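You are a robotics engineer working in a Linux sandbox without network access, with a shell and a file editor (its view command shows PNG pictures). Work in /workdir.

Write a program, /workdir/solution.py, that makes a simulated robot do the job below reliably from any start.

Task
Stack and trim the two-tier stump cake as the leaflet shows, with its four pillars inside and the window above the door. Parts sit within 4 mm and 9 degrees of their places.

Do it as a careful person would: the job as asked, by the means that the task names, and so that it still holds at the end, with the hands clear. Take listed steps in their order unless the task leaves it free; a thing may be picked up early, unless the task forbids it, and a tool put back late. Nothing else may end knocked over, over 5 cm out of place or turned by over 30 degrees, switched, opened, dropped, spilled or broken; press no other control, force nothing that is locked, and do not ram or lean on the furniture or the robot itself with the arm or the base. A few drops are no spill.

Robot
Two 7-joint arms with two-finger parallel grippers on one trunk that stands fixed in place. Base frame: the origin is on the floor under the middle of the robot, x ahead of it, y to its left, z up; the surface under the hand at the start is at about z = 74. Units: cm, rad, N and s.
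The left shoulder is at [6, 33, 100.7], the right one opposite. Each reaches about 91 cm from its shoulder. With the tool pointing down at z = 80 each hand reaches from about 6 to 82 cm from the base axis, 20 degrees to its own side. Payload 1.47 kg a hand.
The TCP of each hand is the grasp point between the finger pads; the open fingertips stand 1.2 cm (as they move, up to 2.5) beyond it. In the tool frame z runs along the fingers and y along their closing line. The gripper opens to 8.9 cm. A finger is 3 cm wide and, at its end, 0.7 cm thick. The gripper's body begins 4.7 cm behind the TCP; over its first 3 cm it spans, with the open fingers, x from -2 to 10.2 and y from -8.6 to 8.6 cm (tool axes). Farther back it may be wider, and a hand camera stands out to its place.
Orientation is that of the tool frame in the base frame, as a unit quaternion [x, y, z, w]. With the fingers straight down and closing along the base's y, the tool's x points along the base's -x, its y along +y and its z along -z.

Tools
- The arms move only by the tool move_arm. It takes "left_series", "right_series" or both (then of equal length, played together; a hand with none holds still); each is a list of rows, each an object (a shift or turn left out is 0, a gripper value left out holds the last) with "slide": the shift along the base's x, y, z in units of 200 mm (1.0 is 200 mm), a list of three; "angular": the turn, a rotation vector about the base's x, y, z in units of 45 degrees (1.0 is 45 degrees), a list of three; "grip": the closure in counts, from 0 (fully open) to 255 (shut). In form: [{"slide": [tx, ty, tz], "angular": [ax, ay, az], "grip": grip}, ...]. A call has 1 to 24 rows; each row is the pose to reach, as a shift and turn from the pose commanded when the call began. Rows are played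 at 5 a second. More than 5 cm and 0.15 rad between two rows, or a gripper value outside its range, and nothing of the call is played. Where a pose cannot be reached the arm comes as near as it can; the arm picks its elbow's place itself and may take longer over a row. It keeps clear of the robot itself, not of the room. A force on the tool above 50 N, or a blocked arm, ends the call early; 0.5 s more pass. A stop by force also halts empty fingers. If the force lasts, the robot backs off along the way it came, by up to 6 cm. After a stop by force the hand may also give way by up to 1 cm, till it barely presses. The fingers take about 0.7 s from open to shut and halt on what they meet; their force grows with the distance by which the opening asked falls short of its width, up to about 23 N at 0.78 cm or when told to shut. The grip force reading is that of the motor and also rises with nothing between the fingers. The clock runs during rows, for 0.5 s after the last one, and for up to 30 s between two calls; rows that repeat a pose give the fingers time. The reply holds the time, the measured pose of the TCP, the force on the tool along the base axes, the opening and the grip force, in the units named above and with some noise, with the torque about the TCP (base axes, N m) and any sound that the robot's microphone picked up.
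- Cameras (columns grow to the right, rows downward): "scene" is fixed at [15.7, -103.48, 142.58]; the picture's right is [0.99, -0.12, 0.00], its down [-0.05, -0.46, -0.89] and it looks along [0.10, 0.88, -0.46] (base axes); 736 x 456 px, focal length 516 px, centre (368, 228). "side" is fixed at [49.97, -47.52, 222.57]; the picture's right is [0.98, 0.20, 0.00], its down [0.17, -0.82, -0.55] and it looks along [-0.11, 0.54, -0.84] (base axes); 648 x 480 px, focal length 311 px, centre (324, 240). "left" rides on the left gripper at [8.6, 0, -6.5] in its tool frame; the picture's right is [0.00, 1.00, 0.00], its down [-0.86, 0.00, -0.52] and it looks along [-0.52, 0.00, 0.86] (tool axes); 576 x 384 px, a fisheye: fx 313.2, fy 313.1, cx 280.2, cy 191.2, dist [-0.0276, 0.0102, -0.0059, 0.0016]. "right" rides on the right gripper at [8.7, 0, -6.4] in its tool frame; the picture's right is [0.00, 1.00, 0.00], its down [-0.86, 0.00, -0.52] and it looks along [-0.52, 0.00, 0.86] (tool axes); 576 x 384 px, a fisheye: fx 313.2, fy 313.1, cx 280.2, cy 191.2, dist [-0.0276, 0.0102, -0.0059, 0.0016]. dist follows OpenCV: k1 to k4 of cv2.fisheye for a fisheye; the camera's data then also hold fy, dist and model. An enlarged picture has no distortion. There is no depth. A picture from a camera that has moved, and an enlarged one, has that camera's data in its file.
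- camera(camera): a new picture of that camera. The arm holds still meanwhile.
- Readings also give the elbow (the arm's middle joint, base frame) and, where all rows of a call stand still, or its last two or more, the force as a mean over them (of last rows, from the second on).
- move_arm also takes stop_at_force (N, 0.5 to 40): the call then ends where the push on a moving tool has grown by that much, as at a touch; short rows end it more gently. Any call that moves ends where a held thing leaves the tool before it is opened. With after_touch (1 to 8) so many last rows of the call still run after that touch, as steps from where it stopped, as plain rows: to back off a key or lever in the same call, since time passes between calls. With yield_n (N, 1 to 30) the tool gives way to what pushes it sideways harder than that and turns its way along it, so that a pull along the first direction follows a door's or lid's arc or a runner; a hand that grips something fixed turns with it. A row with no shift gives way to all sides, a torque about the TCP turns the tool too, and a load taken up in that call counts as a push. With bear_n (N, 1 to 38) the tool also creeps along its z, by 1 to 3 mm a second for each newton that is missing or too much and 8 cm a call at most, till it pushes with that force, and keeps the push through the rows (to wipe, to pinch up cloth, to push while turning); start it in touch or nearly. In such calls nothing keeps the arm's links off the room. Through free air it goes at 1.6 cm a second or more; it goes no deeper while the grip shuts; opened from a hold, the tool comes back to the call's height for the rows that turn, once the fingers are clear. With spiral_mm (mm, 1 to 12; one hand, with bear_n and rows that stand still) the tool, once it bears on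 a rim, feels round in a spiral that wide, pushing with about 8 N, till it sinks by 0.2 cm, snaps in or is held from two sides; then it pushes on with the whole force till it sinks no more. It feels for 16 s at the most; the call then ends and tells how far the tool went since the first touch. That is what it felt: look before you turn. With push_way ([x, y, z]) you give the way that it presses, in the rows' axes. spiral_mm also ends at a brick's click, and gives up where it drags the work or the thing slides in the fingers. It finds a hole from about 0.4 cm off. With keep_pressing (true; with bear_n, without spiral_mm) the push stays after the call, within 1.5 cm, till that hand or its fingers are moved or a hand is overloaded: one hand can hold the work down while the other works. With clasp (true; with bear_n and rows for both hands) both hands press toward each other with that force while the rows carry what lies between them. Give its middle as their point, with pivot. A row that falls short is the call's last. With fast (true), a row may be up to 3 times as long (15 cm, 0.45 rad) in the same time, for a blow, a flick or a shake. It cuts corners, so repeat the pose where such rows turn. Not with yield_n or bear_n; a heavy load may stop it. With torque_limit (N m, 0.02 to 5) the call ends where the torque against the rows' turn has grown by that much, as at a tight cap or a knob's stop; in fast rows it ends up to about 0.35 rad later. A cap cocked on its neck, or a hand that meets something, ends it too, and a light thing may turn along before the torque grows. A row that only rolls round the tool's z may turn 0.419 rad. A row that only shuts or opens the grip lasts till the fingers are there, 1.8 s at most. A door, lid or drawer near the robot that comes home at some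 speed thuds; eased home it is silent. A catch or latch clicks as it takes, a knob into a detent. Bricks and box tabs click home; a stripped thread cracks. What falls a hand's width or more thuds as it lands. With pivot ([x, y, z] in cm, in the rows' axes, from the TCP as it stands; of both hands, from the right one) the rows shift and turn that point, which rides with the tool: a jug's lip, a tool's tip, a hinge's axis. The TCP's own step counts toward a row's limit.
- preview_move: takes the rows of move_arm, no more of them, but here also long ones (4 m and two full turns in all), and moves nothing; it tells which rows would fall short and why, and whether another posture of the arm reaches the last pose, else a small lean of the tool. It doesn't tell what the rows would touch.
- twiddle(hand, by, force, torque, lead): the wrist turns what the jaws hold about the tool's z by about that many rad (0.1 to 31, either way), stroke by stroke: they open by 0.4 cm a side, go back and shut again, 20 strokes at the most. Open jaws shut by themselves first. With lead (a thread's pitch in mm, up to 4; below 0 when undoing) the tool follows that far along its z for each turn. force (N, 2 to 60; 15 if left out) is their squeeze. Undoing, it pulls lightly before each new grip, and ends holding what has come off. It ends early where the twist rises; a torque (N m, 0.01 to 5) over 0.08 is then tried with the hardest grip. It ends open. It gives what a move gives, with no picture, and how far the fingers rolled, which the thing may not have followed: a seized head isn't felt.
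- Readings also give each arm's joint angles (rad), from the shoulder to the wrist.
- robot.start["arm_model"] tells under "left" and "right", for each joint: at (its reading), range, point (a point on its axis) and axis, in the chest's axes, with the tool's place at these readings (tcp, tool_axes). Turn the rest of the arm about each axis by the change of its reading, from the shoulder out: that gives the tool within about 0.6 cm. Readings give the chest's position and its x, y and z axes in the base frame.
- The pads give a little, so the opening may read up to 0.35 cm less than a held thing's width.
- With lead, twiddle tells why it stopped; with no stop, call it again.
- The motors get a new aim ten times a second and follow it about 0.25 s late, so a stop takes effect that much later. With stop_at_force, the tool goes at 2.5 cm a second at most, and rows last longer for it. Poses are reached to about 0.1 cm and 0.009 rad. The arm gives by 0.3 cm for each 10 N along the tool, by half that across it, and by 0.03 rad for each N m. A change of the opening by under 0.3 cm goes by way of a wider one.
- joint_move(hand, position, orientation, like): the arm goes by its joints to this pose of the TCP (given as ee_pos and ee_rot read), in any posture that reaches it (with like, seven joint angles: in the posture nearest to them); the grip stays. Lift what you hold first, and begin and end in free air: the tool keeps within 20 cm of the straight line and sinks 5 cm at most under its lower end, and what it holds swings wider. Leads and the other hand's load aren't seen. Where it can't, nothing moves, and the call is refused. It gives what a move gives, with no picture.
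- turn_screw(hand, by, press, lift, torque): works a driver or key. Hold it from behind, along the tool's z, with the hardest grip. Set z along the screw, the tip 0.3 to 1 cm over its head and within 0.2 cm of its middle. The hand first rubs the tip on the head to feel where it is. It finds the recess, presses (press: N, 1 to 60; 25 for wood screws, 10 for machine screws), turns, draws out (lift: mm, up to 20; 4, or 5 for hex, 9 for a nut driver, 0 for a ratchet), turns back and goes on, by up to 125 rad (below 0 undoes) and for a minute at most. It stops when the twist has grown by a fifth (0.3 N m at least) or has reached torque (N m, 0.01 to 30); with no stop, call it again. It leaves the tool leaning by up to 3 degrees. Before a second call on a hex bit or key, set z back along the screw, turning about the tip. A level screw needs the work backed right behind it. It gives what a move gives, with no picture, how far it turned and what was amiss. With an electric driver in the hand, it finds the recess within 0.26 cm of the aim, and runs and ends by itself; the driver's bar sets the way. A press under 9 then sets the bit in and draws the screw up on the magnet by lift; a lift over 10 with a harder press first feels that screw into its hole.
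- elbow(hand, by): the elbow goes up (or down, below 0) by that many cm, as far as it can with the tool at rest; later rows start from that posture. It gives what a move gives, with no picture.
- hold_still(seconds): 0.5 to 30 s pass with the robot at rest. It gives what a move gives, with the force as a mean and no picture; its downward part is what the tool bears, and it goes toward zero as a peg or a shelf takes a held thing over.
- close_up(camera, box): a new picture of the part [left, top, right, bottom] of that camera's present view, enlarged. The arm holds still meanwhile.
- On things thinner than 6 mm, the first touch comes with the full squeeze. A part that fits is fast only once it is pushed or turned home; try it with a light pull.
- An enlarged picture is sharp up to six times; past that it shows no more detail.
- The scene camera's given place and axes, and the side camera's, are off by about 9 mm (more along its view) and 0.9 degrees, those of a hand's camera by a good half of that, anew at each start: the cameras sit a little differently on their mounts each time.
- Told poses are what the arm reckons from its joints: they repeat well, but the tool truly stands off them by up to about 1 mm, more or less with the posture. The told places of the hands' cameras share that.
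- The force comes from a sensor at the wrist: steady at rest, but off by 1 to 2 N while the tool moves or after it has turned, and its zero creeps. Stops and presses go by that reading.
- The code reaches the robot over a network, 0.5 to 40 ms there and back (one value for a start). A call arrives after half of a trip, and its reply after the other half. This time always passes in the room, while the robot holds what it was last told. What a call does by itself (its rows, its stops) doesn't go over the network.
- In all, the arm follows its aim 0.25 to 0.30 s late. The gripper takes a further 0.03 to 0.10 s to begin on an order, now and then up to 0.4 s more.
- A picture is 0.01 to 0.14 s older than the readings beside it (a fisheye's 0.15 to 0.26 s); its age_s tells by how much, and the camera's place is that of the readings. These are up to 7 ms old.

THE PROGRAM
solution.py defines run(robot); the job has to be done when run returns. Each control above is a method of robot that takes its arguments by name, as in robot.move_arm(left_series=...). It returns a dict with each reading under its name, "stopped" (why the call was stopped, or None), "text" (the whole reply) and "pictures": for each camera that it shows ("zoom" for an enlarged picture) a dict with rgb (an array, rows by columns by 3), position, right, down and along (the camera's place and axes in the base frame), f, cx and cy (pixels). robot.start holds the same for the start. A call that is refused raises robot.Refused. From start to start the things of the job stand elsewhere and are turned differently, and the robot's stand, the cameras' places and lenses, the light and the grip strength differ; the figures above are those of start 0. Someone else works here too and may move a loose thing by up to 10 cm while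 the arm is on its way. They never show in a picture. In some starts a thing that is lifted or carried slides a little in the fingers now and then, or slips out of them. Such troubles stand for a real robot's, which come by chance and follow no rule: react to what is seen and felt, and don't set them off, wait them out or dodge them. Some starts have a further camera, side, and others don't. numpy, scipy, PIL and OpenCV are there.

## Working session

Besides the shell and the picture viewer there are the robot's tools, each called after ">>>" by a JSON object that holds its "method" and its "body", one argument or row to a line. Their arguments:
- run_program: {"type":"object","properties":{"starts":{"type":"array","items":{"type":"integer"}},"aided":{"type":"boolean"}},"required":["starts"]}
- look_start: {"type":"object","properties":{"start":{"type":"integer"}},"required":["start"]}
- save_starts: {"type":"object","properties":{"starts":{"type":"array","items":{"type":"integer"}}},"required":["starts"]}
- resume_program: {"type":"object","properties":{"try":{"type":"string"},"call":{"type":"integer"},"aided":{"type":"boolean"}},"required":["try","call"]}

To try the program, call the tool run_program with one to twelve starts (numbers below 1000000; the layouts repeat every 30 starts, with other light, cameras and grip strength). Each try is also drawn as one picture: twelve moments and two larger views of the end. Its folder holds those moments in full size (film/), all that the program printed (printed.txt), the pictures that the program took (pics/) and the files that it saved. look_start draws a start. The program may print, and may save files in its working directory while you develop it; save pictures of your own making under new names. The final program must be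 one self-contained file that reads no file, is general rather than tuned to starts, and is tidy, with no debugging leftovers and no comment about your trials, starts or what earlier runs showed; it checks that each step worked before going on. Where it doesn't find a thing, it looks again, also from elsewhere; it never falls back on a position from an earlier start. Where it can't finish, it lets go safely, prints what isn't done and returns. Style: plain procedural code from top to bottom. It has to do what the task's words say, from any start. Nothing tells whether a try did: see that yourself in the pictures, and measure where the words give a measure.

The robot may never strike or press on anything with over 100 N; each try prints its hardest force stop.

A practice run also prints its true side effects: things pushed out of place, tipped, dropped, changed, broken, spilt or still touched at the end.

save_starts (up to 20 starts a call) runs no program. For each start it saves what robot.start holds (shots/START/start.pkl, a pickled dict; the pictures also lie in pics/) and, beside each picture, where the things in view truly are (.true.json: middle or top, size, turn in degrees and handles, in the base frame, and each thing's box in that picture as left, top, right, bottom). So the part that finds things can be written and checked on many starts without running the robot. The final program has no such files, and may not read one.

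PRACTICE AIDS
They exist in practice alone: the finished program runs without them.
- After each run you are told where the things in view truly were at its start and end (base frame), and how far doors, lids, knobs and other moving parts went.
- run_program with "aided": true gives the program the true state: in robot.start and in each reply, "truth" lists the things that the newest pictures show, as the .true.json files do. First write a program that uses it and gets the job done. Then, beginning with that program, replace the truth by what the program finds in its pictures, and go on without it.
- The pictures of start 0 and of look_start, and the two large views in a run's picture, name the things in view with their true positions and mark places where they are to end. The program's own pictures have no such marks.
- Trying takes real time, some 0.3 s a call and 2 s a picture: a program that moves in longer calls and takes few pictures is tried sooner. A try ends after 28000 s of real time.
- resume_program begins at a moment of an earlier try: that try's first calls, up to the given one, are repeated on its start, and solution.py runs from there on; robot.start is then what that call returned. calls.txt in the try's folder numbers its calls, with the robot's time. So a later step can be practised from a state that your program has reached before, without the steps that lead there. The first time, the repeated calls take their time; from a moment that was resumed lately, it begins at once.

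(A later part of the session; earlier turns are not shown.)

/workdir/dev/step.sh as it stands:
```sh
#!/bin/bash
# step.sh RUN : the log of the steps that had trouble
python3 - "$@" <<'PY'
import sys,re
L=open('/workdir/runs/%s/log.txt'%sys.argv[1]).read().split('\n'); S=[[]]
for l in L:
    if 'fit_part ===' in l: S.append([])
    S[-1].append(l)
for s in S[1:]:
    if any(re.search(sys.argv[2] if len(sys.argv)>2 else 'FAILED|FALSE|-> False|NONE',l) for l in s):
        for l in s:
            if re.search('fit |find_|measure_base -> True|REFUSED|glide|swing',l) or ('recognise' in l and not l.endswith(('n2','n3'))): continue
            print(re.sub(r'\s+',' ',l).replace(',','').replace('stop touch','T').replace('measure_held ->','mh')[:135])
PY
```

>>> {"method": "run_program", "body": {
  "starts": [70,71,72,73,74,75,90,91,92,93,99,109],
  "aided": true
}}

```text
start 70: the program ran to its end; ended at 765 s after 507 calls; force stops 0; side effects: none; picture: runs/028_start70/film.png
truly, at the start (base frame, cm): large stump tier middle [47.4, 4.5, 79.1], turned -89.0 degrees; cake pillar middle [53.2, 41.8, 79.1], turned -84.0 degrees; cake pillar middle [53.8, 36.7, 79.1], turned -84.0 degrees; cake pillar middle [54.3, 31.5, 79.1], turned -84.0 degrees; cake pillar middle [54.8, 26.3, 79.1], turned -84.0 degrees; small stump tier middle [53.9, -18.8, 80.6], turned -77.0 degrees; beeswax candle middle [48.1, 36.5, 78.2], turned -84.0 degrees; beeswax candle middle [48.5, 32.5, 78.2], turned -84.0 degrees; beeswax candle middle [48.9, 28.5, 78.2], turned -84.0 degrees; marzipan toadstool middle [33.9, 42.1, 75.0], turned -129.0 degrees; marzipan toadstool middle [62.6, 34.9, 75.0], turned -163.0 degrees; marzipan shelf fungus middle [29.0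, -0.1, 74.7], turned 27.0 degrees; marzipan shelf fungus middle [29.4, -12.0, 75.1], turned -166.0 degrees; marzipan shelf fungus middle [36.3, -29.6, 75.5], turned 44.0 degrees; marzipan fairy door middle [32.4, 22.6, 76.6], turned 85.0 degrees; pillar block middle [51.2, 33.8, 75.4], turned -84.0 degrees
truly, at the end (base frame, cm): large stump tier middle [47.4, 4.5, 79.1], turned -89.0 degrees; cake pillar middle [51.4, 6.8, 79.8], turned -145.0 degrees; cake pillar middle [51.6, 2.5, 79.8], turned -146.0 degrees; cake pillar middle [47.2, 6.5, 79.8], turned 110.0 degrees; cake pillar middle [47.4, 2.3, 79.8], turned -130.0 degrees; small stump tier middle [49.4, 4.5, 87.0], turned -88.0 degrees; beeswax candle middle [48.0, 4.4, 92.4], turned -57.0 degrees; beeswax candle middle [49.8, 7.0, 92.4], turned -87.0 degrees; beeswax candle middle [49.9, 2.2, 92.4], turned -4.0 degrees; marzipan toadstool middle [41.8, -0.7, 85.1], turned 91.0 degrees; marzipan toadstool middle [41.8, 9.6, 85.1], turned -15.0 degrees; marzipan shelf fungus middle [40.9, -2.4, 81.0], turned -44.0 degrees; marzipan shelf fungus middle [40.5, 11.1, 80.4], turned -134.0 degrees; marzipan shelf fungus middle [44.0, -4.4, 78.2], turned -21.0 degrees; marzipan fairy door middle [38.0, 4.4, 77.8], turned -88.0 degrees; marble door board middle [38.2, 30.0, 74.4], turned -90.0 degrees
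The cake is stacked and trimmed.
calls 507 sim 766 real 679 robot 586 flags 0 []

start 71: the program ran to its end; ended at 854 s after 522 calls; force stops 0; side effects: none; picture: runs/028_start71/film.png
truly, at the start (base frame, cm): large stump tier middle [58.4, 6.2, 79.1], turned -88.0 degrees; cake pillar middle [65.8, 41.5, 79.1], turned -90.0 degrees; cake pillar middle [65.8, 36.3, 79.1], turned -90.0 degrees; cake pillar middle [65.9, 31.1, 79.1], turned -90.0 degrees; cake pillar middle [65.9, 25.9, 79.1], turned -90.0 degrees; small stump tier middle [64.5, -18.2, 80.6], turned -72.0 degrees; beeswax candle middle [60.2, 36.7, 78.2], turned -90.0 degrees; beeswax candle middle [60.2, 32.7, 78.2], turned -90.0 degrees; beeswax candle middle [60.3, 28.7, 78.2], turned -90.0 degrees; marzipan toadstool middle [39.2, 26.9, 75.0], turned -145.0 degrees; marzipan toadstool middle [78.0, 31.1, 75.0], turned 96.0 degrees; marzipan shelf fungus middle [39.0, 15.8, 74.7], turned -40.0 degrees; marzipan shelf fungus middle [41.9, -41.6, 74.7], turned 71.0 degrees; marzipan shelf fungus middle [46.7, -26.8, 75.5], turned -20.0 degrees; marzipan fairy door middle [48.4, 40.8, 76.6], turned 84.0 degrees; marble door board middle [48.2, 30.0, 74.4], turned -90.0 degrees
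truly, at the end (base frame, cm): large stump tier middle [58.4, 6.2, 79.1], turned -88.0 degrees; cake pillar middle [62.5, 8.5, 79.8], turned 167.0 degrees; cake pillar middle [62.6, 4.2, 79.8], turned -86.0 degrees; cake pillar middle [58.2, 8.3, 79.8], turned -108.0 degrees; cake pillar middle [58.4, 4.1, 79.8], turned -74.0 degrees; small stump tier middle [60.5, 6.3, 87.0], turned -88.0 degrees; beeswax candle middle [59.0, 6.2, 92.4], turned -147.0 degrees; beeswax candle middle [60.8, 8.7, 92.4], turned 17.0 degrees; beeswax candle middle [61.0, 3.9, 92.4], turned 17.0 degrees; marzipan toadstool middle [52.9, 1.0, 85.1], turned 153.0 degrees; marzipan toadstool middle [52.7, 11.3, 85.1], turned 108.0 degrees; marzipan shelf fungus middle [51.5, 12.7, 80.4], turned -133.0 degrees; marzipan shelf fungus middle [55.1, -2.7, 78.2], turned -21.0 degrees; marzipan shelf fungus middle [52.0, -0.8, 81.0], turned -43.0 degrees; marzipan fairy door middle [49.1, 6.0, 77.8], turned -88.0 degrees
The cake is stacked and trimmed.
calls 522 sim 854 real 736 robot 634 flags 1 ['plan_for -> left fam384 c6.6 final False w2.5 pick [77.47, 3']

start 72: the program ran to its end; ended at 806 s after 510 calls; force stops 0; side effects: none; picture: runs/028_start72/film.png
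truly, at the start (base frame, cm): large stump tier middle [42.4, -9.3, 79.1], turned 174.0 degrees; cake pillar middle [61.0, 26.3, 79.1], turned -90.0 degrees; cake pillar middle [61.0, 21.1, 79.1], turned -90.0 degrees; cake pillar middle [61.0, 15.9, 79.1], turned -90.0 degrees; cake pillar middle [61.0, 10.7, 79.1], turned -90.0 degrees; small stump tier middle [57.0, -32.0, 80.6], turned -91.0 degrees; beeswax candle middle [55.4, 21.5, 78.2], turned -90.0 degrees; beeswax candle middle [55.4, 17.5, 78.2], turned -90.0 degrees; beeswax candle middle [55.4, 13.5, 78.2], turned -90.0 degrees; marzipan toadstool middle [63.0, -5.5, 75.0], turned 23.0 degrees; marzipan toadstool middle [62.4, 36.1, 75.0], turned 120.0 degrees; marzipan shelf fungus middle [64.8, -45.9, 74.7], turned -58.0 degrees; marzipan shelf fungus middle [52.9, -44.9, 74.7], turned 150.0 degrees; marzipan shelf fungus middle [36.2, -33.0, 75.4], turned -51.0 degrees; marzipan fairy door middle [40.9, 22.3, 77.0], turned 134.0 degrees; marble door board middle [44.3, 15.6, 74.4], turned -102.0 degrees
truly, at the end (base frame, cm): large stump tier middle [42.4, -9.3, 79.1], turned 174.0 degrees; cake pillar middle [44.1, -13.6, 79.8], turned 175.0 degrees; cake pillar middle [39.9, -13.1, 79.8], turned -70.0 degrees; cake pillar middle [44.5, -9.5, 79.8], turned -96.0 degrees; cake pillar middle [40.3, -9.0, 79.8], turned -102.0 degrees; small stump tier middle [42.3, -11.3, 87.0], turned 173.0 degrees; beeswax candle middle [42.4, -9.9, 92.4], turned -66.0 degrees; beeswax candle middle [44.6, -12.1, 92.4], turned -7.0 degrees; beeswax candle middle [39.8, -11.5, 92.4], turned -127.0 degrees; marzipan toadstool middle [38.0, -3.1, 85.1], turned 57.0 degrees; marzipan toadstool middle [48.1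, -4.4, 85.1], turned 26.0 degrees; marzipan shelf fungus middle [36.5, -1.9, 81.0], turned -141.0 degrees; marzipan shelf fungus middle [34.1, -4.7, 78.2], turned -119.0 degrees; marzipan shelf fungus middle [49.9, -3.4, 80.4], turned 129.0 degrees; marzipan fairy door middle [43.5, -0.1, 77.8], turned 173.0 degrees; marble marzipan board middle [42.2, -38.5, 74.4], turned -90.0 degrees
The cake is stacked and trimmed.
calls 510 sim 806 real 694 robot 589 flags 0 []

start 73: the program ran to its end; ended at 961 s after 584 calls; force stops 0; side effects: none; picture: runs/028_start73/film.png
truly, at the start (base frame, cm): large stump tier middle [53.8, -3.7, 79.1], turned -88.0 degrees; cake pillar middle [60.4, 31.1, 79.1], turned -85.0 degrees; cake pillar middle [60.9, 26.0, 79.1], turned -85.0 degrees; cake pillar middle [61.3, 20.8, 79.1], turned -85.0 degrees; cake pillar middle [61.7, 15.6, 79.1], turned -85.0 degrees; small stump tier middle [58.6, -35.7, 80.6], turned -107.0 degrees; beeswax candle middle [55.2, 25.9, 78.2], turned -85.0 degrees; beeswax candle middle [55.6, 21.9, 78.2], turned -85.0 degrees; beeswax candle middle [55.9, 17.9, 78.2], turned -85.0 degrees; marzipan toadstool middle [35.3, 11.1, 75.0], turned 64.0 degrees; marzipan toadstool middle [34.1, -5.2, 75.0], turned 50.0 degrees; marzipan shelf fungus middle [47.7, -23.2, 75.5], turned -58.0 degrees; marzipan shelf fungus middle [36.0, -46.2, 75.3], turned -167.0 degrees; marzipan shelf fungus middle [34.3, -17.8, 74.7], turned -84.0 degrees; marzipan fairy door middle [40.1, 31.5, 76.6], turned -155.0 degrees; marble door board middle [43.2, 20.0, 74.4], turned -90.0 degrees
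truly, at the end (base frame, cm): large stump tier middle [53.8, -3.7, 79.1], turned -88.0 degrees; cake pillar middle [57.8, -1.4, 79.8], turned -56.0 degrees; cake pillar middle [57.9, -5.7, 79.8], turned 45.0 degrees; cake pillar middle [53.7, -1.6, 79.8], turned -84.0 degrees; cake pillar middle [53.8, -5.9, 79.8], turned -97.0 degrees; small stump tier middle [55.8, -3.6, 87.0], turned -89.0 degrees; beeswax candle middle [54.5, -3.6, 92.4], turned 27.0 degrees; beeswax candle middle [56.3, -1.2, 92.4], turned 77.0 degrees; beeswax candle middle [56.3, -5.9, 92.4], turned -44.0 degrees; marzipan toadstool middle [48.2, 1.4, 85.1], turned 94.0 degrees; marzipan toadstool middle [48.3, -8.8, 85.1], turned 160.0 degrees; marzipan shelf fungus middle [50.5, -12.6, 78.2], turned -21.0 degrees; marzipan shelf fungus middle [47.4, -10.7, 81.0], turned -43.0 degrees; marzipan shelf fungus middle [46.9, 2.9, 80.4], turned -133.0 degrees; marzipan fairy door middle [44.5, -4.0, 77.8], turned -89.0 degrees; marble marzipan board middle [42.2, -33.5, 74.4], turned -90.0 degrees
The cake is stacked and trimmed.
calls 584 sim 961 real 830 robot 681 flags 2 ['insert -> FALSE', 'plan_for -> right fam20 c4.8 final False w5.7 pick [35.34, -']

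start 74: the program ran to its end; ended at 1025 s after 633 calls; force stops 0; side effects: none; picture: runs/028_start74/film.png
truly, at the start (base frame, cm): large stump tier middle [62.7, 5.0, 79.1], turned -90.0 degrees; cake pillar middle [70.4, 40.8, 79.1], turned -89.0 degrees; cake pillar middle [70.4, 35.6, 79.1], turned -89.0 degrees; cake pillar middle [70.5, 30.4, 79.1], turned -89.0 degrees; cake pillar middle [70.5, 25.2, 79.1], turned -89.0 degrees; small stump tier middle [70.6, -19.5, 80.6], turned -86.0 degrees; beeswax candle middle [64.8, 35.9, 78.2], turned -89.0 degrees; beeswax candle middle [64.9, 31.9, 78.2], turned -89.0 degrees; beeswax candle middle [64.9, 27.9, 78.2], turned -89.0 degrees; marzipan toadstool middle [86.1, 31.9, 75.0], turned 62.0 degrees; marzipan toadstool middle [52.6, 35.9, 75.8], turned 76.0 degrees; marzipan shelf fungus middle [47.3, -13.6, 75.5], turned -108.0 degrees; marzipan shelf fungus middle [44.5, 15.6, 74.7], turned 81.0 degrees; marzipan shelf fungus middle [43.7, -25.4, 74.7], turned -31.0 degrees; marzipan fairy door middle [57.0, 22.9, 77.0], turned 87.0 degrees; marble marzipan board middle [52.1, -22.8, 74.4], turned -73.0 degrees
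truly, at the end (base frame, cm): large stump tier middle [62.7, 5.0, 79.1], turned -90.0 degrees; cake pillar middle [66.8, 7.0, 79.8], turned -113.0 degrees; cake pillar middle [66.8, 2.9, 79.8], turned 89.0 degrees; cake pillar middle [62.6, 7.1, 79.8], turned -58.0 degrees; cake pillar middle [62.6, 2.9, 79.8], turned -79.0 degrees; small stump tier middle [64.8, 4.9, 87.0], turned -90.0 degrees; beeswax candle middle [63.3, 4.9, 92.4], turned -89.0 degrees; beeswax candle middle [65.2, 7.4, 92.4], turned 29.0 degrees; beeswax candle middle [65.2, 2.5, 92.4], turned -150.0 degrees; marzipan toadstool middle [57.3, 10.2, 85.1], turned 61.0 degrees; marzipan toadstool middle [57.0, 0.0, 85.1], turned 110.0 degrees; marzipan shelf fungus middle [56.0, -1.8, 81.0], turned -45.0 degrees; marzipan shelf fungus middle [59.2, -3.8, 78.2], turned -22.0 degrees; marzipan shelf fungus middle [56.0, 11.7, 80.4], turned -135.0 degrees; marzipan fairy door middle [53.4, 5.0, 77.8], turned -90.0 degrees
The cake is stacked and trimmed.
calls 633 sim 1025 real 838 robot 707 flags 4 ['grasp -> False open 4.40 gf 0.1 at [57.0, 22.93, 77.08] h87.', 'plan_for -> right fam12 c4.6 final False w5.0 pick [56.82, 2', 'plan_for -> right fam13 c0.7 final False w5.7 pick [45.7, 15', 'plan_for -> left fam600 c6.4 final False w4.4 pick [86.89, 3']

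start 75: the program ran to its end; ended at 975 s after 603 calls; force stops 0; side effects: none; picture: runs/028_start75/film.png
truly, at the start (base frame, cm): large stump tier middle [46.4, 5.5, 79.1], turned -85.0 degrees; cake pillar middle [55.1, 45.1, 79.1], turned -97.0 degrees; cake pillar middle [54.4, 40.0, 79.1], turned -97.0 degrees; cake pillar middle [53.8, 34.8, 79.1], turned -97.0 degrees; cake pillar middle [53.1, 29.6, 79.1], turned -97.0 degrees; small stump tier middle [56.0, -18.9, 80.6], turned -83.0 degrees; beeswax candle middle [48.9, 41.1, 78.2], turned -97.0 degrees; beeswax candle middle [48.4, 37.1, 78.2], turned -97.0 degrees; beeswax candle middle [47.9, 33.2, 78.2], turned -97.0 degrees; marzipan toadstool middle [27.5, 27.1, 75.0], turned -149.0 degrees; marzipan toadstool middle [67.7, 39.2, 75.0], turned -18.0 degrees; marzipan shelf fungus middle [43.3, -19.5, 75.3], turned -164.0 degrees; marzipan shelf fungus middle [30.1, -17.9, 75.0], turned 111.0 degrees; marzipan shelf fungus middle [37.8, -33.8, 75.5], turned 145.0 degrees; marzipan fairy door middle [36.5, 37.7, 77.4], turned -51.0 degrees; pillar block middle [51.3, 37.7, 75.4], turned -97.0 degrees
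truly, at the end (base frame, cm): large stump tier middle [46.4, 5.5, 79.1], turned -85.0 degrees; cake pillar middle [50.3, 7.9, 79.8], turned -130.0 degrees; cake pillar middle [50.7, 3.7, 79.8], turned -130.0 degrees; cake pillar middle [46.2, 7.5, 79.8], turned -146.0 degrees; cake pillar middle [46.5, 3.4, 79.8], turned -103.0 degrees; small stump tier middle [48.5, 5.6, 87.0], turned -85.0 degrees; beeswax candle middle [47.1, 5.6, 92.4], turned -131.0 degrees; beeswax candle middle [48.7, 8.0, 92.4], turned -170.0 degrees; beeswax candle middle [49.1, 3.2, 92.4], turned 94.0 degrees; marzipan toadstool middle [41.1, -0.1, 85.1], turned 62.0 degrees; marzipan toadstool middle [40.5, 10.2, 85.1], turned 124.0 degrees; marzipan shelf fungus middle [40.2, -1.9, 81.0], turned -40.0 degrees; marzipan shelf fungus middle [39.1, 11.6, 80.4], turned -130.0 degrees; marzipan shelf fungus middle [43.6, -3.6, 78.2], turned -17.0 degrees; marzipan fairy door middle [37.1, 4.7, 77.8], turned -85.0 degrees; marble door board middle [37.6, 33.7, 74.4], turned -87.0 degrees
The cake is stacked and trimmed.
calls 603 sim 975 real 848 robot 717 flags 6 ['SOUND heard: thud', 'free_move -> FAILED right to [30.95, 4.15, 79.52] h-175.3 t1', 'insert -> FALSE', 'REFUSED joint_move it found no way there; nothing moved']

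start 90: the program ran to its end; ended at 834 s after 511 calls; force stops 0; side effects: none; picture: runs/028_start90/film.png
truly, at the start (base frame, cm): large stump tier middle [54.8, 4.3, 79.1], turned -176.0 degrees; cake pillar middle [68.6, 39.9, 79.1], turned -83.0 degrees; cake pillar middle [69.3, 34.7, 79.1], turned -83.0 degrees; cake pillar middle [69.9, 29.6, 79.1], turned -83.0 degrees; cake pillar middle [70.6, 24.4, 79.1], turned -83.0 degrees; small stump tier middle [66.3, -20.3, 80.6], turned -86.0 degrees; beeswax candle middle [63.7, 34.4, 78.2], turned -83.0 degrees; beeswax candle middle [64.2, 30.4, 78.2], turned -83.0 degrees; beeswax candle middle [64.7, 26.5, 78.2], turned -83.0 degrees; marzipan toadstool middle [67.6, 50.0, 75.0], turned 49.0 degrees; marzipan toadstool middle [49.6, 40.0, 75.0], turned 96.0 degrees; marzipan shelf fungus middle [62.4, -35.1, 74.7], turned 160.0 degrees; marzipan shelf fungus middle [52.6, -17.9, 75.5], turned -52.0 degrees; marzipan shelf fungus middle [42.4, -40.1, 74.7], turned -146.0 degrees; marzipan fairy door middle [51.0, 23.2, 77.0], turned 69.0 degrees; marble door board middle [48.2, 30.0, 74.4], turned -90.0 degrees
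truly, at the end (base frame, cm): large stump tier middle [54.8, 4.3, 79.1], turned -176.0 degrees; cake pillar middle [57.2, 0.4, 79.8], turned -131.0 degrees; cake pillar middle [53.0, 0.1, 79.8], turned -159.0 degrees; cake pillar middle [56.9, 4.6, 79.8], turned -132.0 degrees; cake pillar middle [52.7, 4.3, 79.8], turned 116.0 degrees; small stump tier middle [55.0, 2.3, 87.0], turned -175.0 degrees; beeswax candle middle [54.8, 3.7, 92.4], turned -115.0 degrees; beeswax candle middle [57.5, 2.2, 92.4], turned 140.0 degrees; beeswax candle middle [52.6, 1.7, 92.4], turned -130.0 degrees; marzipan toadstool middle [59.5, 10.2, 85.1], turned 36.0 degrees; marzipan toadstool middle [49.3, 9.6, 85.1], turned -86.0 degrees; marzipan shelf fungus middle [45.8, 7.3, 78.2], turned -108.0 degrees; marzipan shelf fungus middle [47.5, 10.5, 81.0], turned -131.0 degrees; marzipan shelf fungus middle [61.0, 11.5, 80.4], turned 139.0 degrees; marzipan fairy door middle [54.1, 13.6, 77.8], turned -176.0 degrees
The cake is stacked and trimmed.
calls 511 sim 834 real 705 robot 589 flags 1 ['plan_for -> right fam19 c2.1 final False w5.7 pick [41.92, -']

start 91: the program ran to its end; ended at 1005 s after 624 calls; force stops 0; side effects: none; picture: runs/028_start91/film.png
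truly, at the start (base frame, cm): large stump tier middle [46.5, -5.0, 79.1], turned -92.0 degrees; cake pillar middle [59.3, 31.3, 79.1], turned -88.0 degrees; cake pillar middle [59.5, 26.1, 79.1], turned -88.0 degrees; cake pillar middle [59.6, 20.9, 79.1], turned -88.0 degrees; cake pillar middle [59.7, 15.7, 79.1], turned -88.0 degrees; small stump tier middle [50.9, -36.1, 80.6], turned -88.0 degrees; beeswax candle middle [53.9, 26.3, 78.2], turned -88.0 degrees; beeswax candle middle [54.0, 22.3, 78.2], turned -88.0 degrees; beeswax candle middle [54.1, 18.3, 78.2], turned -88.0 degrees; marzipan toadstool middle [30.6, 14.4, 75.0], turned -157.0 degrees; marzipan toadstool middle [45.9, 37.7, 75.0], turned 122.0 degrees; marzipan shelf fungus middle [35.5, -32.6, 75.5], turned 176.0 degrees; marzipan shelf fungus middle [27.9, -41.0, 74.7], turned -78.0 degrees; marzipan shelf fungus middle [38.4, -51.8, 74.7], turned -147.0 degrees; marzipan fairy door middle [40.7, 29.1, 76.6], turned -159.0 degrees; marble marzipan board middle [39.1, -32.4, 74.4], turned -91.0 degrees
truly, at the end (base frame, cm): large stump tier middle [46.5, -5.0, 79.1], turned -92.0 degrees; cake pillar middle [50.6, -3.1, 79.8], turned -108.0 degrees; cake pillar middle [50.6, -7.3, 79.8], turned -151.0 degrees; cake pillar middle [46.5, -3.0, 79.8], turned -124.0 degrees; cake pillar middle [46.4, -7.1, 79.8], turned -62.0 degrees; small stump tier middle [48.5, -5.1, 87.0], turned -92.0 degrees; beeswax candle middle [47.1, -5.1, 92.4], turned -93.0 degrees; beeswax candle middle [49.0, -2.7, 92.4], turned -161.0 degrees; beeswax candle middle [48.8, -7.5, 92.4], turned -92.0 degrees; marzipan toadstool middle [40.6, -9.8, 85.1], turned -167.0 degrees; marzipan toadstool middle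 [41.2, 0.4, 85.1], turned 104.0 degrees; marzipan shelf fungus middle [39.6, -11.5, 81.0], turned -47.0 degrees; marzipan shelf fungus middle [40.1, 2.0, 80.4], turned -137.0 degrees; marzipan shelf fungus middle [42.5, -13.8, 78.2], turned -24.0 degrees; marzipan fairy door middle [37.2, -4.7, 77.8], turned -93.0 degrees; marble marzipan board middle [39.1, -32.4, 74.4], turned -91.0 degrees
The cake is stacked and trimmed.
calls 624 sim 1005 real 856 robot 727 flags 7 ['plan_for -> right fam17 c5.2 final False w5.7 pick [26.82, -', 'SOUND heard: thud', 'glide -> FALSE', 'free_move -> FAILED right to [42.66, -7.76, 98.51] h120.0 t1']

start 92: the program ran to its end; ended at 971 s after 603 calls; force stops 0; side effects: none; picture: runs/028_start92/film.png
truly, at the start (base frame, cm): large stump tier middle [59.9, 4.0, 79.1], turned -91.0 degrees; cake pillar middle [64.4, 40.1, 79.1], turned -93.0 degrees; cake pillar middle [64.2, 34.9, 79.1], turned -93.0 degrees; cake pillar middle [64.0, 29.7, 79.1], turned -93.0 degrees; cake pillar middle [63.7, 24.5, 79.1], turned -93.0 degrees; small stump tier middle [65.3, -22.1, 80.6], turned -69.0 degrees; beeswax candle middle [58.6, 35.5, 78.2], turned -93.0 degrees; beeswax candle middle [58.4, 31.5, 78.2], turned -93.0 degrees; beeswax candle middle [58.3, 27.6, 78.2], turned -93.0 degrees; marzipan toadstool middle [47.6, 29.7, 75.8], turned 166.0 degrees; marzipan toadstool middle [71.5, 33.8, 75.0], turned 11.0 degrees; marzipan shelf fungus middle [46.7, -37.0, 75.2], turned 96.0 degrees; marzipan shelf fungus middle [47.5, -29.6, 75.7], turned -110.0 degrees; marzipan shelf fungus middle [59.1, -36.5, 75.3], turned 47.0 degrees; marzipan fairy door middle [40.2, 13.2, 76.6], turned 60.0 degrees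; marble door board middle [46.8, 33.8, 74.4], turned -70.0 degrees
truly, at the end (base frame, cm): large stump tier middle [59.9, 4.0, 79.1], turned -91.0 degrees; cake pillar middle [64.0, 6.1, 79.8], turned 59.0 degrees; cake pillar middle [64.0, 1.8, 79.8], turned 59.0 degrees; cake pillar middle [59.9, 6.1, 79.8], turned -67.0 degrees; cake pillar middle [59.7, 1.9, 79.8], turned 25.0 degrees; small stump tier middle [61.8, 4.0, 87.0], turned -91.0 degrees; beeswax candle middle [60.4, 4.0, 92.4], turned 73.0 degrees; beeswax candle middle [62.2, 6.4, 92.4], turned 13.0 degrees; beeswax candle middle [62.2, 1.7, 92.4], turned -86.0 degrees; marzipan toadstool middle [54.4, 9.2, 85.1], turned 106.0 degrees; marzipan toadstool middle [54.1, -0.9, 85.1], turned 88.0 degrees; marzipan shelf fungus middle [53.0, -2.6, 81.0], turned -46.0 degrees; marzipan shelf fungus middle [53.3, 10.8, 80.4], turned -136.0 degrees; marzipan shelf fungus middle [56.2, -4.8, 78.2], turned -23.0 degrees; marzipan fairy door middle [50.6, 4.1, 77.8], turned -91.0 degrees; marble door board middle [46.8, 33.8, 74.4], turned -70.0 degrees
The cake is stacked and trimmed.
calls 603 sim 971 real 811 robot 690 flags 5 ['plan_for -> right fam24 c2.7 final False w5.0 pick [40.58, 1', 'glide -> FALSE', 'free_move -> FAILED left to [57.72, 3.97, 98.53] h180.0 t175', 'measure_base -> False ERR [-0.13, -0.1, 0.06] yaw -91/-91 ti']

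start 93: the program ran to its end; ended at 1268 s after 707 calls; force stops 0; side effects: none; picture: runs/028_start93/film.png
truly, at the start (base frame, cm): large stump tier middle [52.7, -10.0, 79.1], turned -90.0 degrees; cake pillar middle [61.8, 27.5, 79.1], turned -84.0 degrees; cake pillar middle [62.4, 22.4, 79.1], turned -84.0 degrees; cake pillar middle [63.0, 17.2, 79.1], turned -84.0 degrees; cake pillar middle [63.5, 12.0, 79.1], turned -84.0 degrees; small stump tier middle [61.5, -38.8, 80.6], turned -97.0 degrees; beeswax candle middle [56.8, 22.1, 78.2], turned -84.0 degrees; beeswax candle middle [57.2, 18.1, 78.2], turned -84.0 degrees; beeswax candle middle [57.7, 14.2, 78.2], turned -84.0 degrees; marzipan toadstool middle [63.1, 6.1, 75.0], turned 100.0 degrees; marzipan toadstool middle [43.8, 24.6, 75.5], turned 91.0 degrees; marzipan shelf fungus middle [33.6, -28.0, 74.7], turned -105.0 degrees; marzipan shelf fungus middle [44.4, -28.2, 75.5], turned 168.0 degrees; marzipan shelf fungus middle [46.9, -58.7, 74.7], turned -165.0 degrees; marzipan fairy door middle [38.5, 21.7, 77.4], turned 26.0 degrees; marble door board middle [44.7, 18.6, 74.4], turned -64.0 degrees
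truly, at the end (base frame, cm): large stump tier middle [52.7, -10.0, 79.1], turned -90.0 degrees; cake pillar middle [56.8, -7.8, 79.8], turned -14.0 degrees; cake pillar middle [56.9, -12.1, 79.8], turned 28.0 degrees; cake pillar middle [52.6, -7.9, 79.8], turned -69.0 degrees; cake pillar middle [52.6, -12.1, 79.8], turned 14.0 degrees; small stump tier middle [54.7, -9.9, 87.0], turned -88.0 degrees; beeswax candle middle [53.2, -9.9, 92.4], turned 2.0 degrees; beeswax candle middle [55.0, -7.5, 92.4], turned -104.0 degrees; beeswax candle middle [55.2, -12.4, 92.4], turned -45.0 degrees; marzipan toadstool middle [46.9, -15.0, 85.1], turned 120.0 degrees; marzipan toadstool middle [47.1, -4.8, 85.1], turned 124.0 degrees; marzipan shelf fungus middle [46.0, -3.2, 80.4], turned -135.0 degrees; marzipan shelf fungus middle [49.1, -18.8, 78.2], turned -22.0 degrees; marzipan shelf fungus middle [46.0, -16.7, 81.0], turned -45.0 degrees; marzipan fairy door middle [43.4, -10.0, 77.8], turned -90.0 degrees; marble marzipan board middle [42.2, -38.5, 74.4], turned -90.0 degrees
The cake is stacked and trimmed.
calls 707 sim 1268 real 1097 robot 859 flags 11 ['SOUND heard: thud', 'glide -> FALSE', 'free_move -> FAILED left to [50.5, -9.86, 98.48] h180.0 t175', 'measure_base -> False ERR [-0.17, 0.05, 0.05] yaw -90/-90 ti']

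start 99: the program ran to its end; ended at 819 s after 512 calls; force stops 0; side effects: none; picture: runs/028_start99/film.png
truly, at the start (base frame, cm): large stump tier middle [59.0, 9.9, 79.1], turned -96.0 degrees; cake pillar middle [63.5, 50.8, 79.1], turned -86.0 degrees; cake pillar middle [63.9, 45.6, 79.1], turned -86.0 degrees; cake pillar middle [64.2, 40.4, 79.1], turned -86.0 degrees; cake pillar middle [64.6, 35.2, 79.1], turned -86.0 degrees; small stump tier middle [60.0, -20.3, 80.6], turned -72.0 degrees; beeswax candle middle [58.2, 45.6, 78.2], turned -86.0 degrees; beeswax candle middle [58.5, 41.6, 78.2], turned -86.0 degrees; beeswax candle middle [58.8, 37.6, 78.2], turned -86.0 degrees; marzipan toadstool middle [70.3, 27.4, 75.0], turned 94.0 degrees; marzipan toadstool middle [75.0, 43.0, 75.0], turned -108.0 degrees; marzipan shelf fungus middle [46.1, -38.3, 74.7], turned -41.0 degrees; marzipan shelf fungus middle [38.8, 4.9, 74.7], turned -88.0 degrees; marzipan shelf fungus middle [57.3, -36.9, 74.7], turned 178.0 degrees; marzipan fairy door middle [39.7, 15.9, 76.6], turned -176.0 degrees; marble door board middle [48.2, 35.0, 74.4], turned -90.0 degrees
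truly, at the end (base frame, cm): large stump tier middle [59.0, 9.9, 79.1], turned -96.0 degrees; cake pillar middle [63.3, 11.4, 79.8], turned -126.0 degrees; cake pillar middle [62.9, 7.3, 79.8], turned -114.0 degrees; cake pillar middle [59.1, 11.9, 79.8], turned -110.0 degrees; cake pillar middle [58.6, 7.8, 79.8], turned -86.0 degrees; small stump tier middle [61.0, 9.6, 87.0], turned -96.0 degrees; beeswax candle middle [59.6, 9.7, 92.4], turned -82.0 degrees; beeswax candle middle [61.6, 11.9, 92.4], turned -157.0 degrees; beeswax candle middle [61.1, 7.3, 92.4], turned 39.0 degrees; marzipan toadstool middle [52.7, 5.4, 85.1], turned 65.0 degrees; marzipan toadstool middle [53.9, 15.6, 85.1], turned 113.0 degrees; marzipan shelf fungus middle [51.7, 3.7, 81.0], turned -51.0 degrees; marzipan shelf fungus middle [53.0, 17.2, 80.4], turned -141.0 degrees; marzipan shelf fungus middle [54.5, 1.5, 78.2], turned -28.0 degrees; marzipan fairy door middle [49.5, 10.7, 77.8], turned -96.0 degrees; marble door board middle [48.2, 35.0, 74.4], turned -90.0 degrees
The cake is stacked and trimmed.
calls 512 sim 819 real 700 robot 597 flags 0 []

start 109: the program ran to its end; ended at 901 s after 533 calls; force stops 0; side effects: none; picture: runs/028_start109/film.png
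truly, at the start (base frame, cm): large stump tier middle [62.0, 5.7, 79.1], turned -87.0 degrees; cake pillar middle [73.6, 43.4, 79.1], turned -86.0 degrees; cake pillar middle [74.0, 38.2, 79.1], turned -86.0 degrees; cake pillar middle [74.3, 33.0, 79.1], turned -86.0 degrees; cake pillar middle [74.6, 27.8, 79.1], turned -86.0 degrees; small stump tier middle [70.7, -19.4, 80.6], turned -89.0 degrees; beeswax candle middle [68.3, 38.2, 78.2], turned -86.0 degrees; beeswax candle middle [68.6, 34.2, 78.2], turned -86.0 degrees; beeswax candle middle [68.9, 30.2, 78.2], turned -86.0 degrees; marzipan toadstool middle [47.3, 43.1, 75.0], turned -43.0 degrees; marzipan toadstool middle [57.6, 27.6, 75.8], turned -141.0 degrees; marzipan shelf fungus middle [72.0, -31.3, 74.7], turned -127.0 degrees; marzipan shelf fungus middle [45.9, -26.4, 75.1], turned -102.0 degrees; marzipan shelf fungus middle [58.0, -27.3, 75.4], turned 131.0 degrees; marzipan fairy door middle [43.1, 10.1, 76.6], turned 4.0 degrees; marble marzipan board middle [52.3, -25.5, 74.4], turned -88.0 degrees
truly, at the end (base frame, cm): large stump tier middle [62.0, 5.7, 79.1], turned -87.0 degrees; cake pillar middle [66.0, 8.0, 79.8], turned -102.0 degrees; cake pillar middle [66.3, 3.8, 79.8], turned -113.0 degrees; cake pillar middle [61.8, 7.8, 79.8], turned 47.0 degrees; cake pillar middle [62.0, 3.6, 79.8], turned 3.0 degrees; small stump tier middle [64.0, 5.8, 87.0], turned -88.0 degrees; beeswax candle middle [62.5, 5.8, 92.4], turned 154.0 degrees; beeswax candle middle [64.3, 8.3, 92.4], turned 79.0 degrees; beeswax candle middle [64.4, 3.5, 92.4], turned 139.0 degrees; marzipan toadstool middle [56.2, 10.7, 85.1], turned 123.0 degrees; marzipan toadstool middle [56.6, 0.4, 85.1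], turned 133.0 degrees; marzipan shelf fungus middle [58.8, -3.2, 78.2], turned -20.0 degrees; marzipan shelf fungus middle [55.0, 12.1, 80.4], turned -132.0 degrees; marzipan shelf fungus middle [55.6, -1.3, 81.0], turned -42.0 degrees; marzipan fairy door middle [52.7, 5.3, 77.8], turned -88.0 degrees
The cake is stacked and trimmed.
calls 533 sim 902 real 734 robot 627 flags 3 ['free_move -> FAILED left to [64.4, 3.39, 100.08] h122.3 t179', 'free_move -> FAILED left to [64.41, 3.43, 100.09] h122.3 t17', 'insert -> FALSE']
```

```bash
cd /workdir/dev; ls ../runs/028_start93 | grep -v "^f0\|^state" | tr '\n' ' '; head -30 truth.py; for s in 92 93; do echo "=== $s"; ./step.sh 028_start$s | cut -c1-130 | grep -v " T 4 \| T 2.5 \| T 3 \|mh True" | head -50; done
```

```text
calls.pkl calls.txt film film.png fits.pkl log.txt pics pics.pkl printed.txt solution.py import json,glob,pickle
for s in range(20):
    T={}
    for f in glob.glob(f'/workdir/shots/{s}/pics/*.true.json'):
        for t in json.load(open(f))['things']:
            T[(t['name'],tuple(t['centre']))]=t
    d=pickle.load(open(f'/workdir/shots/{s}/start.pkl','rb'))
    print('START',s,list(d['pictures']),d['left_ee_pos'],d['right_ee_pos'],d['chest position'],d['left_joint angles'],d['right_joint angles'])
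    for nm in ['large stump tier','small stump tier','cake pillar','beeswax candle','marzipan toadstool','marzipan shelf fungus','marzipan fairy door']:
        ts=[t for k,t in T.items() if k[0]==nm]
        if nm in('cake pillar','beeswax candle'): ts=sorted(ts,key=lambda t:t['centre'][1]); ts=[ts[0],ts[-1]]
        print('  ',nm[-8:],' | '.join(f"{t['centre']} y{t['yaw']:.0f} t{t['tilt']}" for t in ts))
=== 92
 365 585 fit_part === fungus
 371 593 recognise -> fungus [47.53 -29.74 75.64] h-109.5 t19.3 0.95 n2
 371 593 plan_for -> left fam80 c5.2 final True w6.0 pick [45.16 -29.14 77.17] h157.2 t157.1 put [52.1 11.8 82.6] h133.8 t176.0
 385 616 grasp -> True open 4.49 gf 14.5 at [47.5 -29.71 75.64] h-109.5 t19.4 ERR [-0.16 -0.07 0.05] yaw -109/-110 tilt 19/19
 388 621 stop stopped in row 8 (left hand): the held thing left the tool; the commanded pose is now the None [53.26 -18.42 91.23] 
 388 621 free_move -> FAILED left to [57.72 3.97 98.53] h180.0 t175.0 from [53.26 -18.42 91.23] h166.4 t162.4
 391 625 measure_base -> False ERR [-0.13 -0.1 0.06] yaw -91/-91 tilt 0/0
 391 625 insert -> FALSE
 393 628 take_stock 
 428 681 recognise -> fungus [51.88 -26.06 75.42] h-106.5 t0.2 0.96 n2
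 428 681 plan_for -> right fam80 c3.5 final True w6.0 pick [50.1 -25.54 77.63] h163.5 t176.2 put [52.1 11.8 82.6] h133.8 t176.0
 437 699 grasp -> True open 4.49 gf 14.4 at [51.95 -26.08 75.43] h-106.5 t0.1 ERR [-0.07 -0.14 0.08] yaw -107/-107 tilt 0/0
 448 715 feel_in -> in at [0.03 -2.21 -0.05 0.0 0.2 -0.1]
 450 720 push_home -> True end [0.01 0.04 -0.0 -0.4 0.2 0.0]
 453 724 sits -> home [-0.01 -0.07 -0.04 2.3 -0.1 0.6] ERR [-0.06 -0.19 0.11] yaw -136/-136 tilt 2/3
=== 93
 216 360 fit_part === door
 228 374 recognise -> door [38.41 21.77 77.44] h26.1 t0.9 0.85 n2
 228 374 plan_for -> left fam0 c3.1 final True w5.0 pick [39.4 19.8 78.32] h-64.1 t165.2 put [41.03 -9.96 78.93] h-179.9 t165.0
 235 387 grasp -> True open 3.31 gf 16.2 at [38.42 21.86 77.46] h26.8 t0.9 ERR [-0.08 0.16 -0.04] yaw 27/26 tilt 1/0
 238 392 stop stopped in row 10 (left hand): the held thing left the tool; the commanded pose is now the None [48.06 7.98 92.51] F
 238 392 SOUND heard: thud
 238 392 free_move -> FAILED left to [50.5 -9.86 98.48] h180.0 t175.0 from [48.06 7.98 92.51] h-109.9 t171.9
 241 397 measure_base -> False ERR [-0.17 0.05 0.05] yaw -90/-90 tilt 0/0
 241 397 insert -> FALSE
 243 400 take_stock 
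 270 434 recognise -> upturned [40.21 17.25 75.08] h-14.9 t158.7 0.05 n3
 270 434 recognise -> upturned [62.67 0.43 75.66] h-93.8 t154.2 0.13 n2
 284 473 recognise -> door [41.85 15.19 77.52] h21.9 t1.3 0.79 n2
 284 473 plan_for -> left fam0 c2.7 final True w5.0 pick [42.65 13.14 78.39] h-67.8 t165.0 put [41.03 -9.96 78.93] h-179.9 t165.0
 297 495 grasp -> True open 3.31 gf 15.9 at [41.9 15.24 77.53] h20.7 t1.0 ERR [-0.1 0.04 0.03] yaw 21/21 tilt 1/0
 316 526 feel_in -> in at [-0.08 -2.21 0.0 -0.3 -0.2 0.0]
 318 531 push_home -> True end [-0.04 0.03 -0.0 0.1 0.3 -0.0]
 321 534 sits -> home [-0.06 0.07 -0.09 -0.4 0.1 -0.0] ERR [-0.1 0.09 0.07] yaw -90/-90 tilt 0/0
 416 705 fit_part === fungus
 434 728 recognise -> fungus [33.67 -28.05 74.43] h-105.3 t0.8 0.91 n2
 434 728 plan_for -> right fam81 c4.0 final True w6.0 pick [32.03 -27.63 76.54] h164.7 t179.2 put [44.85 -2.17 82.5] h134.6 t180.0
 443 746 grasp -> True open 4.49 gf 13.0 at [33.78 -28.14 74.45] h-105.2 t0.7 ERR [0.06 -0.11 -0.09] yaw -105/-105 tilt 1/0
 454 763 feel_in -> in at [-0.0 -2.24 -0.0 -0.2 -0.2 0.0]
 456 767 push_home -> True end [-0.05 -0.03 -0.04 0.3 0.4 0.0]
 462 773 sits -> FALSE partly [-0.03 -0.24 -0.13 2.8 0.4 -0.1] ERR [-0.09 0.04 0.02] yaw -135/-136 tilt 3/3
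 462 773 plan_for -> right fam0 c3.3 final True w6.0 pick [44.52 -1.77 82.18] h134.6 t173.2 put [44.74 -2.02 82.4] h134.7 t176.0
 470 784 grasp -> True open 4.49 gf 13.3 at [45.94 -3.14 80.29] h-135.4 t3.2 ERR [-0.05 0.05 0.03] yaw -135/-136 tilt 3/3
 481 802 feel_in -> in at [-0.0 -2.26 0.02 0.0 0.1 -0.2]
 483 807 push_home -> True end [-0.0 0.05 -0.05 -0.1 -0.3 0.4]
 486 810 sits -> home [0.03 -0.01 -0.05 2.4 -0.5 0.1] ERR [-0.08 -0.04 0.12] yaw -135/-135 tilt 2/3
 486 810 fit_part === toadstool
 498 828 recognise -> toadstool [62.21 5.9 74.8] h-168.8 t73.0 0.84 n2
 498 828 plan_for -> NONE
 498 828 push_clear [62.21 5.9 74.8] h-168.8 t73.0
 506 872 push_clear -> [59.21 4.18 74.78] h-168.8 t73.0
 512 880 recognise -> toadstool [42.92 24.55 75.07] h-178.5 t62.2 0.89 n2
 512 880 plan_for -> left fam0 c4.8 final True w4.4 pick [45.63 24.98 77.99] h168.7 t153.3 put [45.78 -5.05 88.06] h-164.8 t142.0
 521 899 grasp -> True open 2.88 gf 10.2 at [42.97 24.57 75.07] h-179.4 t62.3 ERR [-0.01 -0.02 0.0] yaw -179/91 tilt 62/63
 534 925 feel_in -> in at [-0.11 -0.0 1.48 -0.3 0.2 0.1]
 536 929 push_home -> True end [0.03 -0.03 -0.14 0.3 -0.2 -0.1]
 539 932 sits -> home [0.08 -0.05 -0.0 -0.0 0.2 -0.0] ERR [-0.08 0.01 0.11] yaw -150/124 tilt 0/0
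 539 932 fit_part === toadstool
 546 941 recognise -> toadstool [59.85 5.2 74.76] h-174.4 t73.1 0.92 n2
 546 941 plan_for -> NONE
 546 941 push_clear [59.85 5.2 74.76] h-174.4 t73.1
 554 986 push_clear -> [61.59 5.11 74.86] h-174.4 t73.1
 559 992 recognise -> toadstool [60.7 5.31 74.68] h-170.7 t73.5 0.87 n2
 559 992 plan_for -> NONE
 559 992 push_clear [60.7 5.31 74.68] h-170.7 t73.5
 567 1033 push_clear -> [64.21 5.34 74.67] h-170.7 t73.5
```

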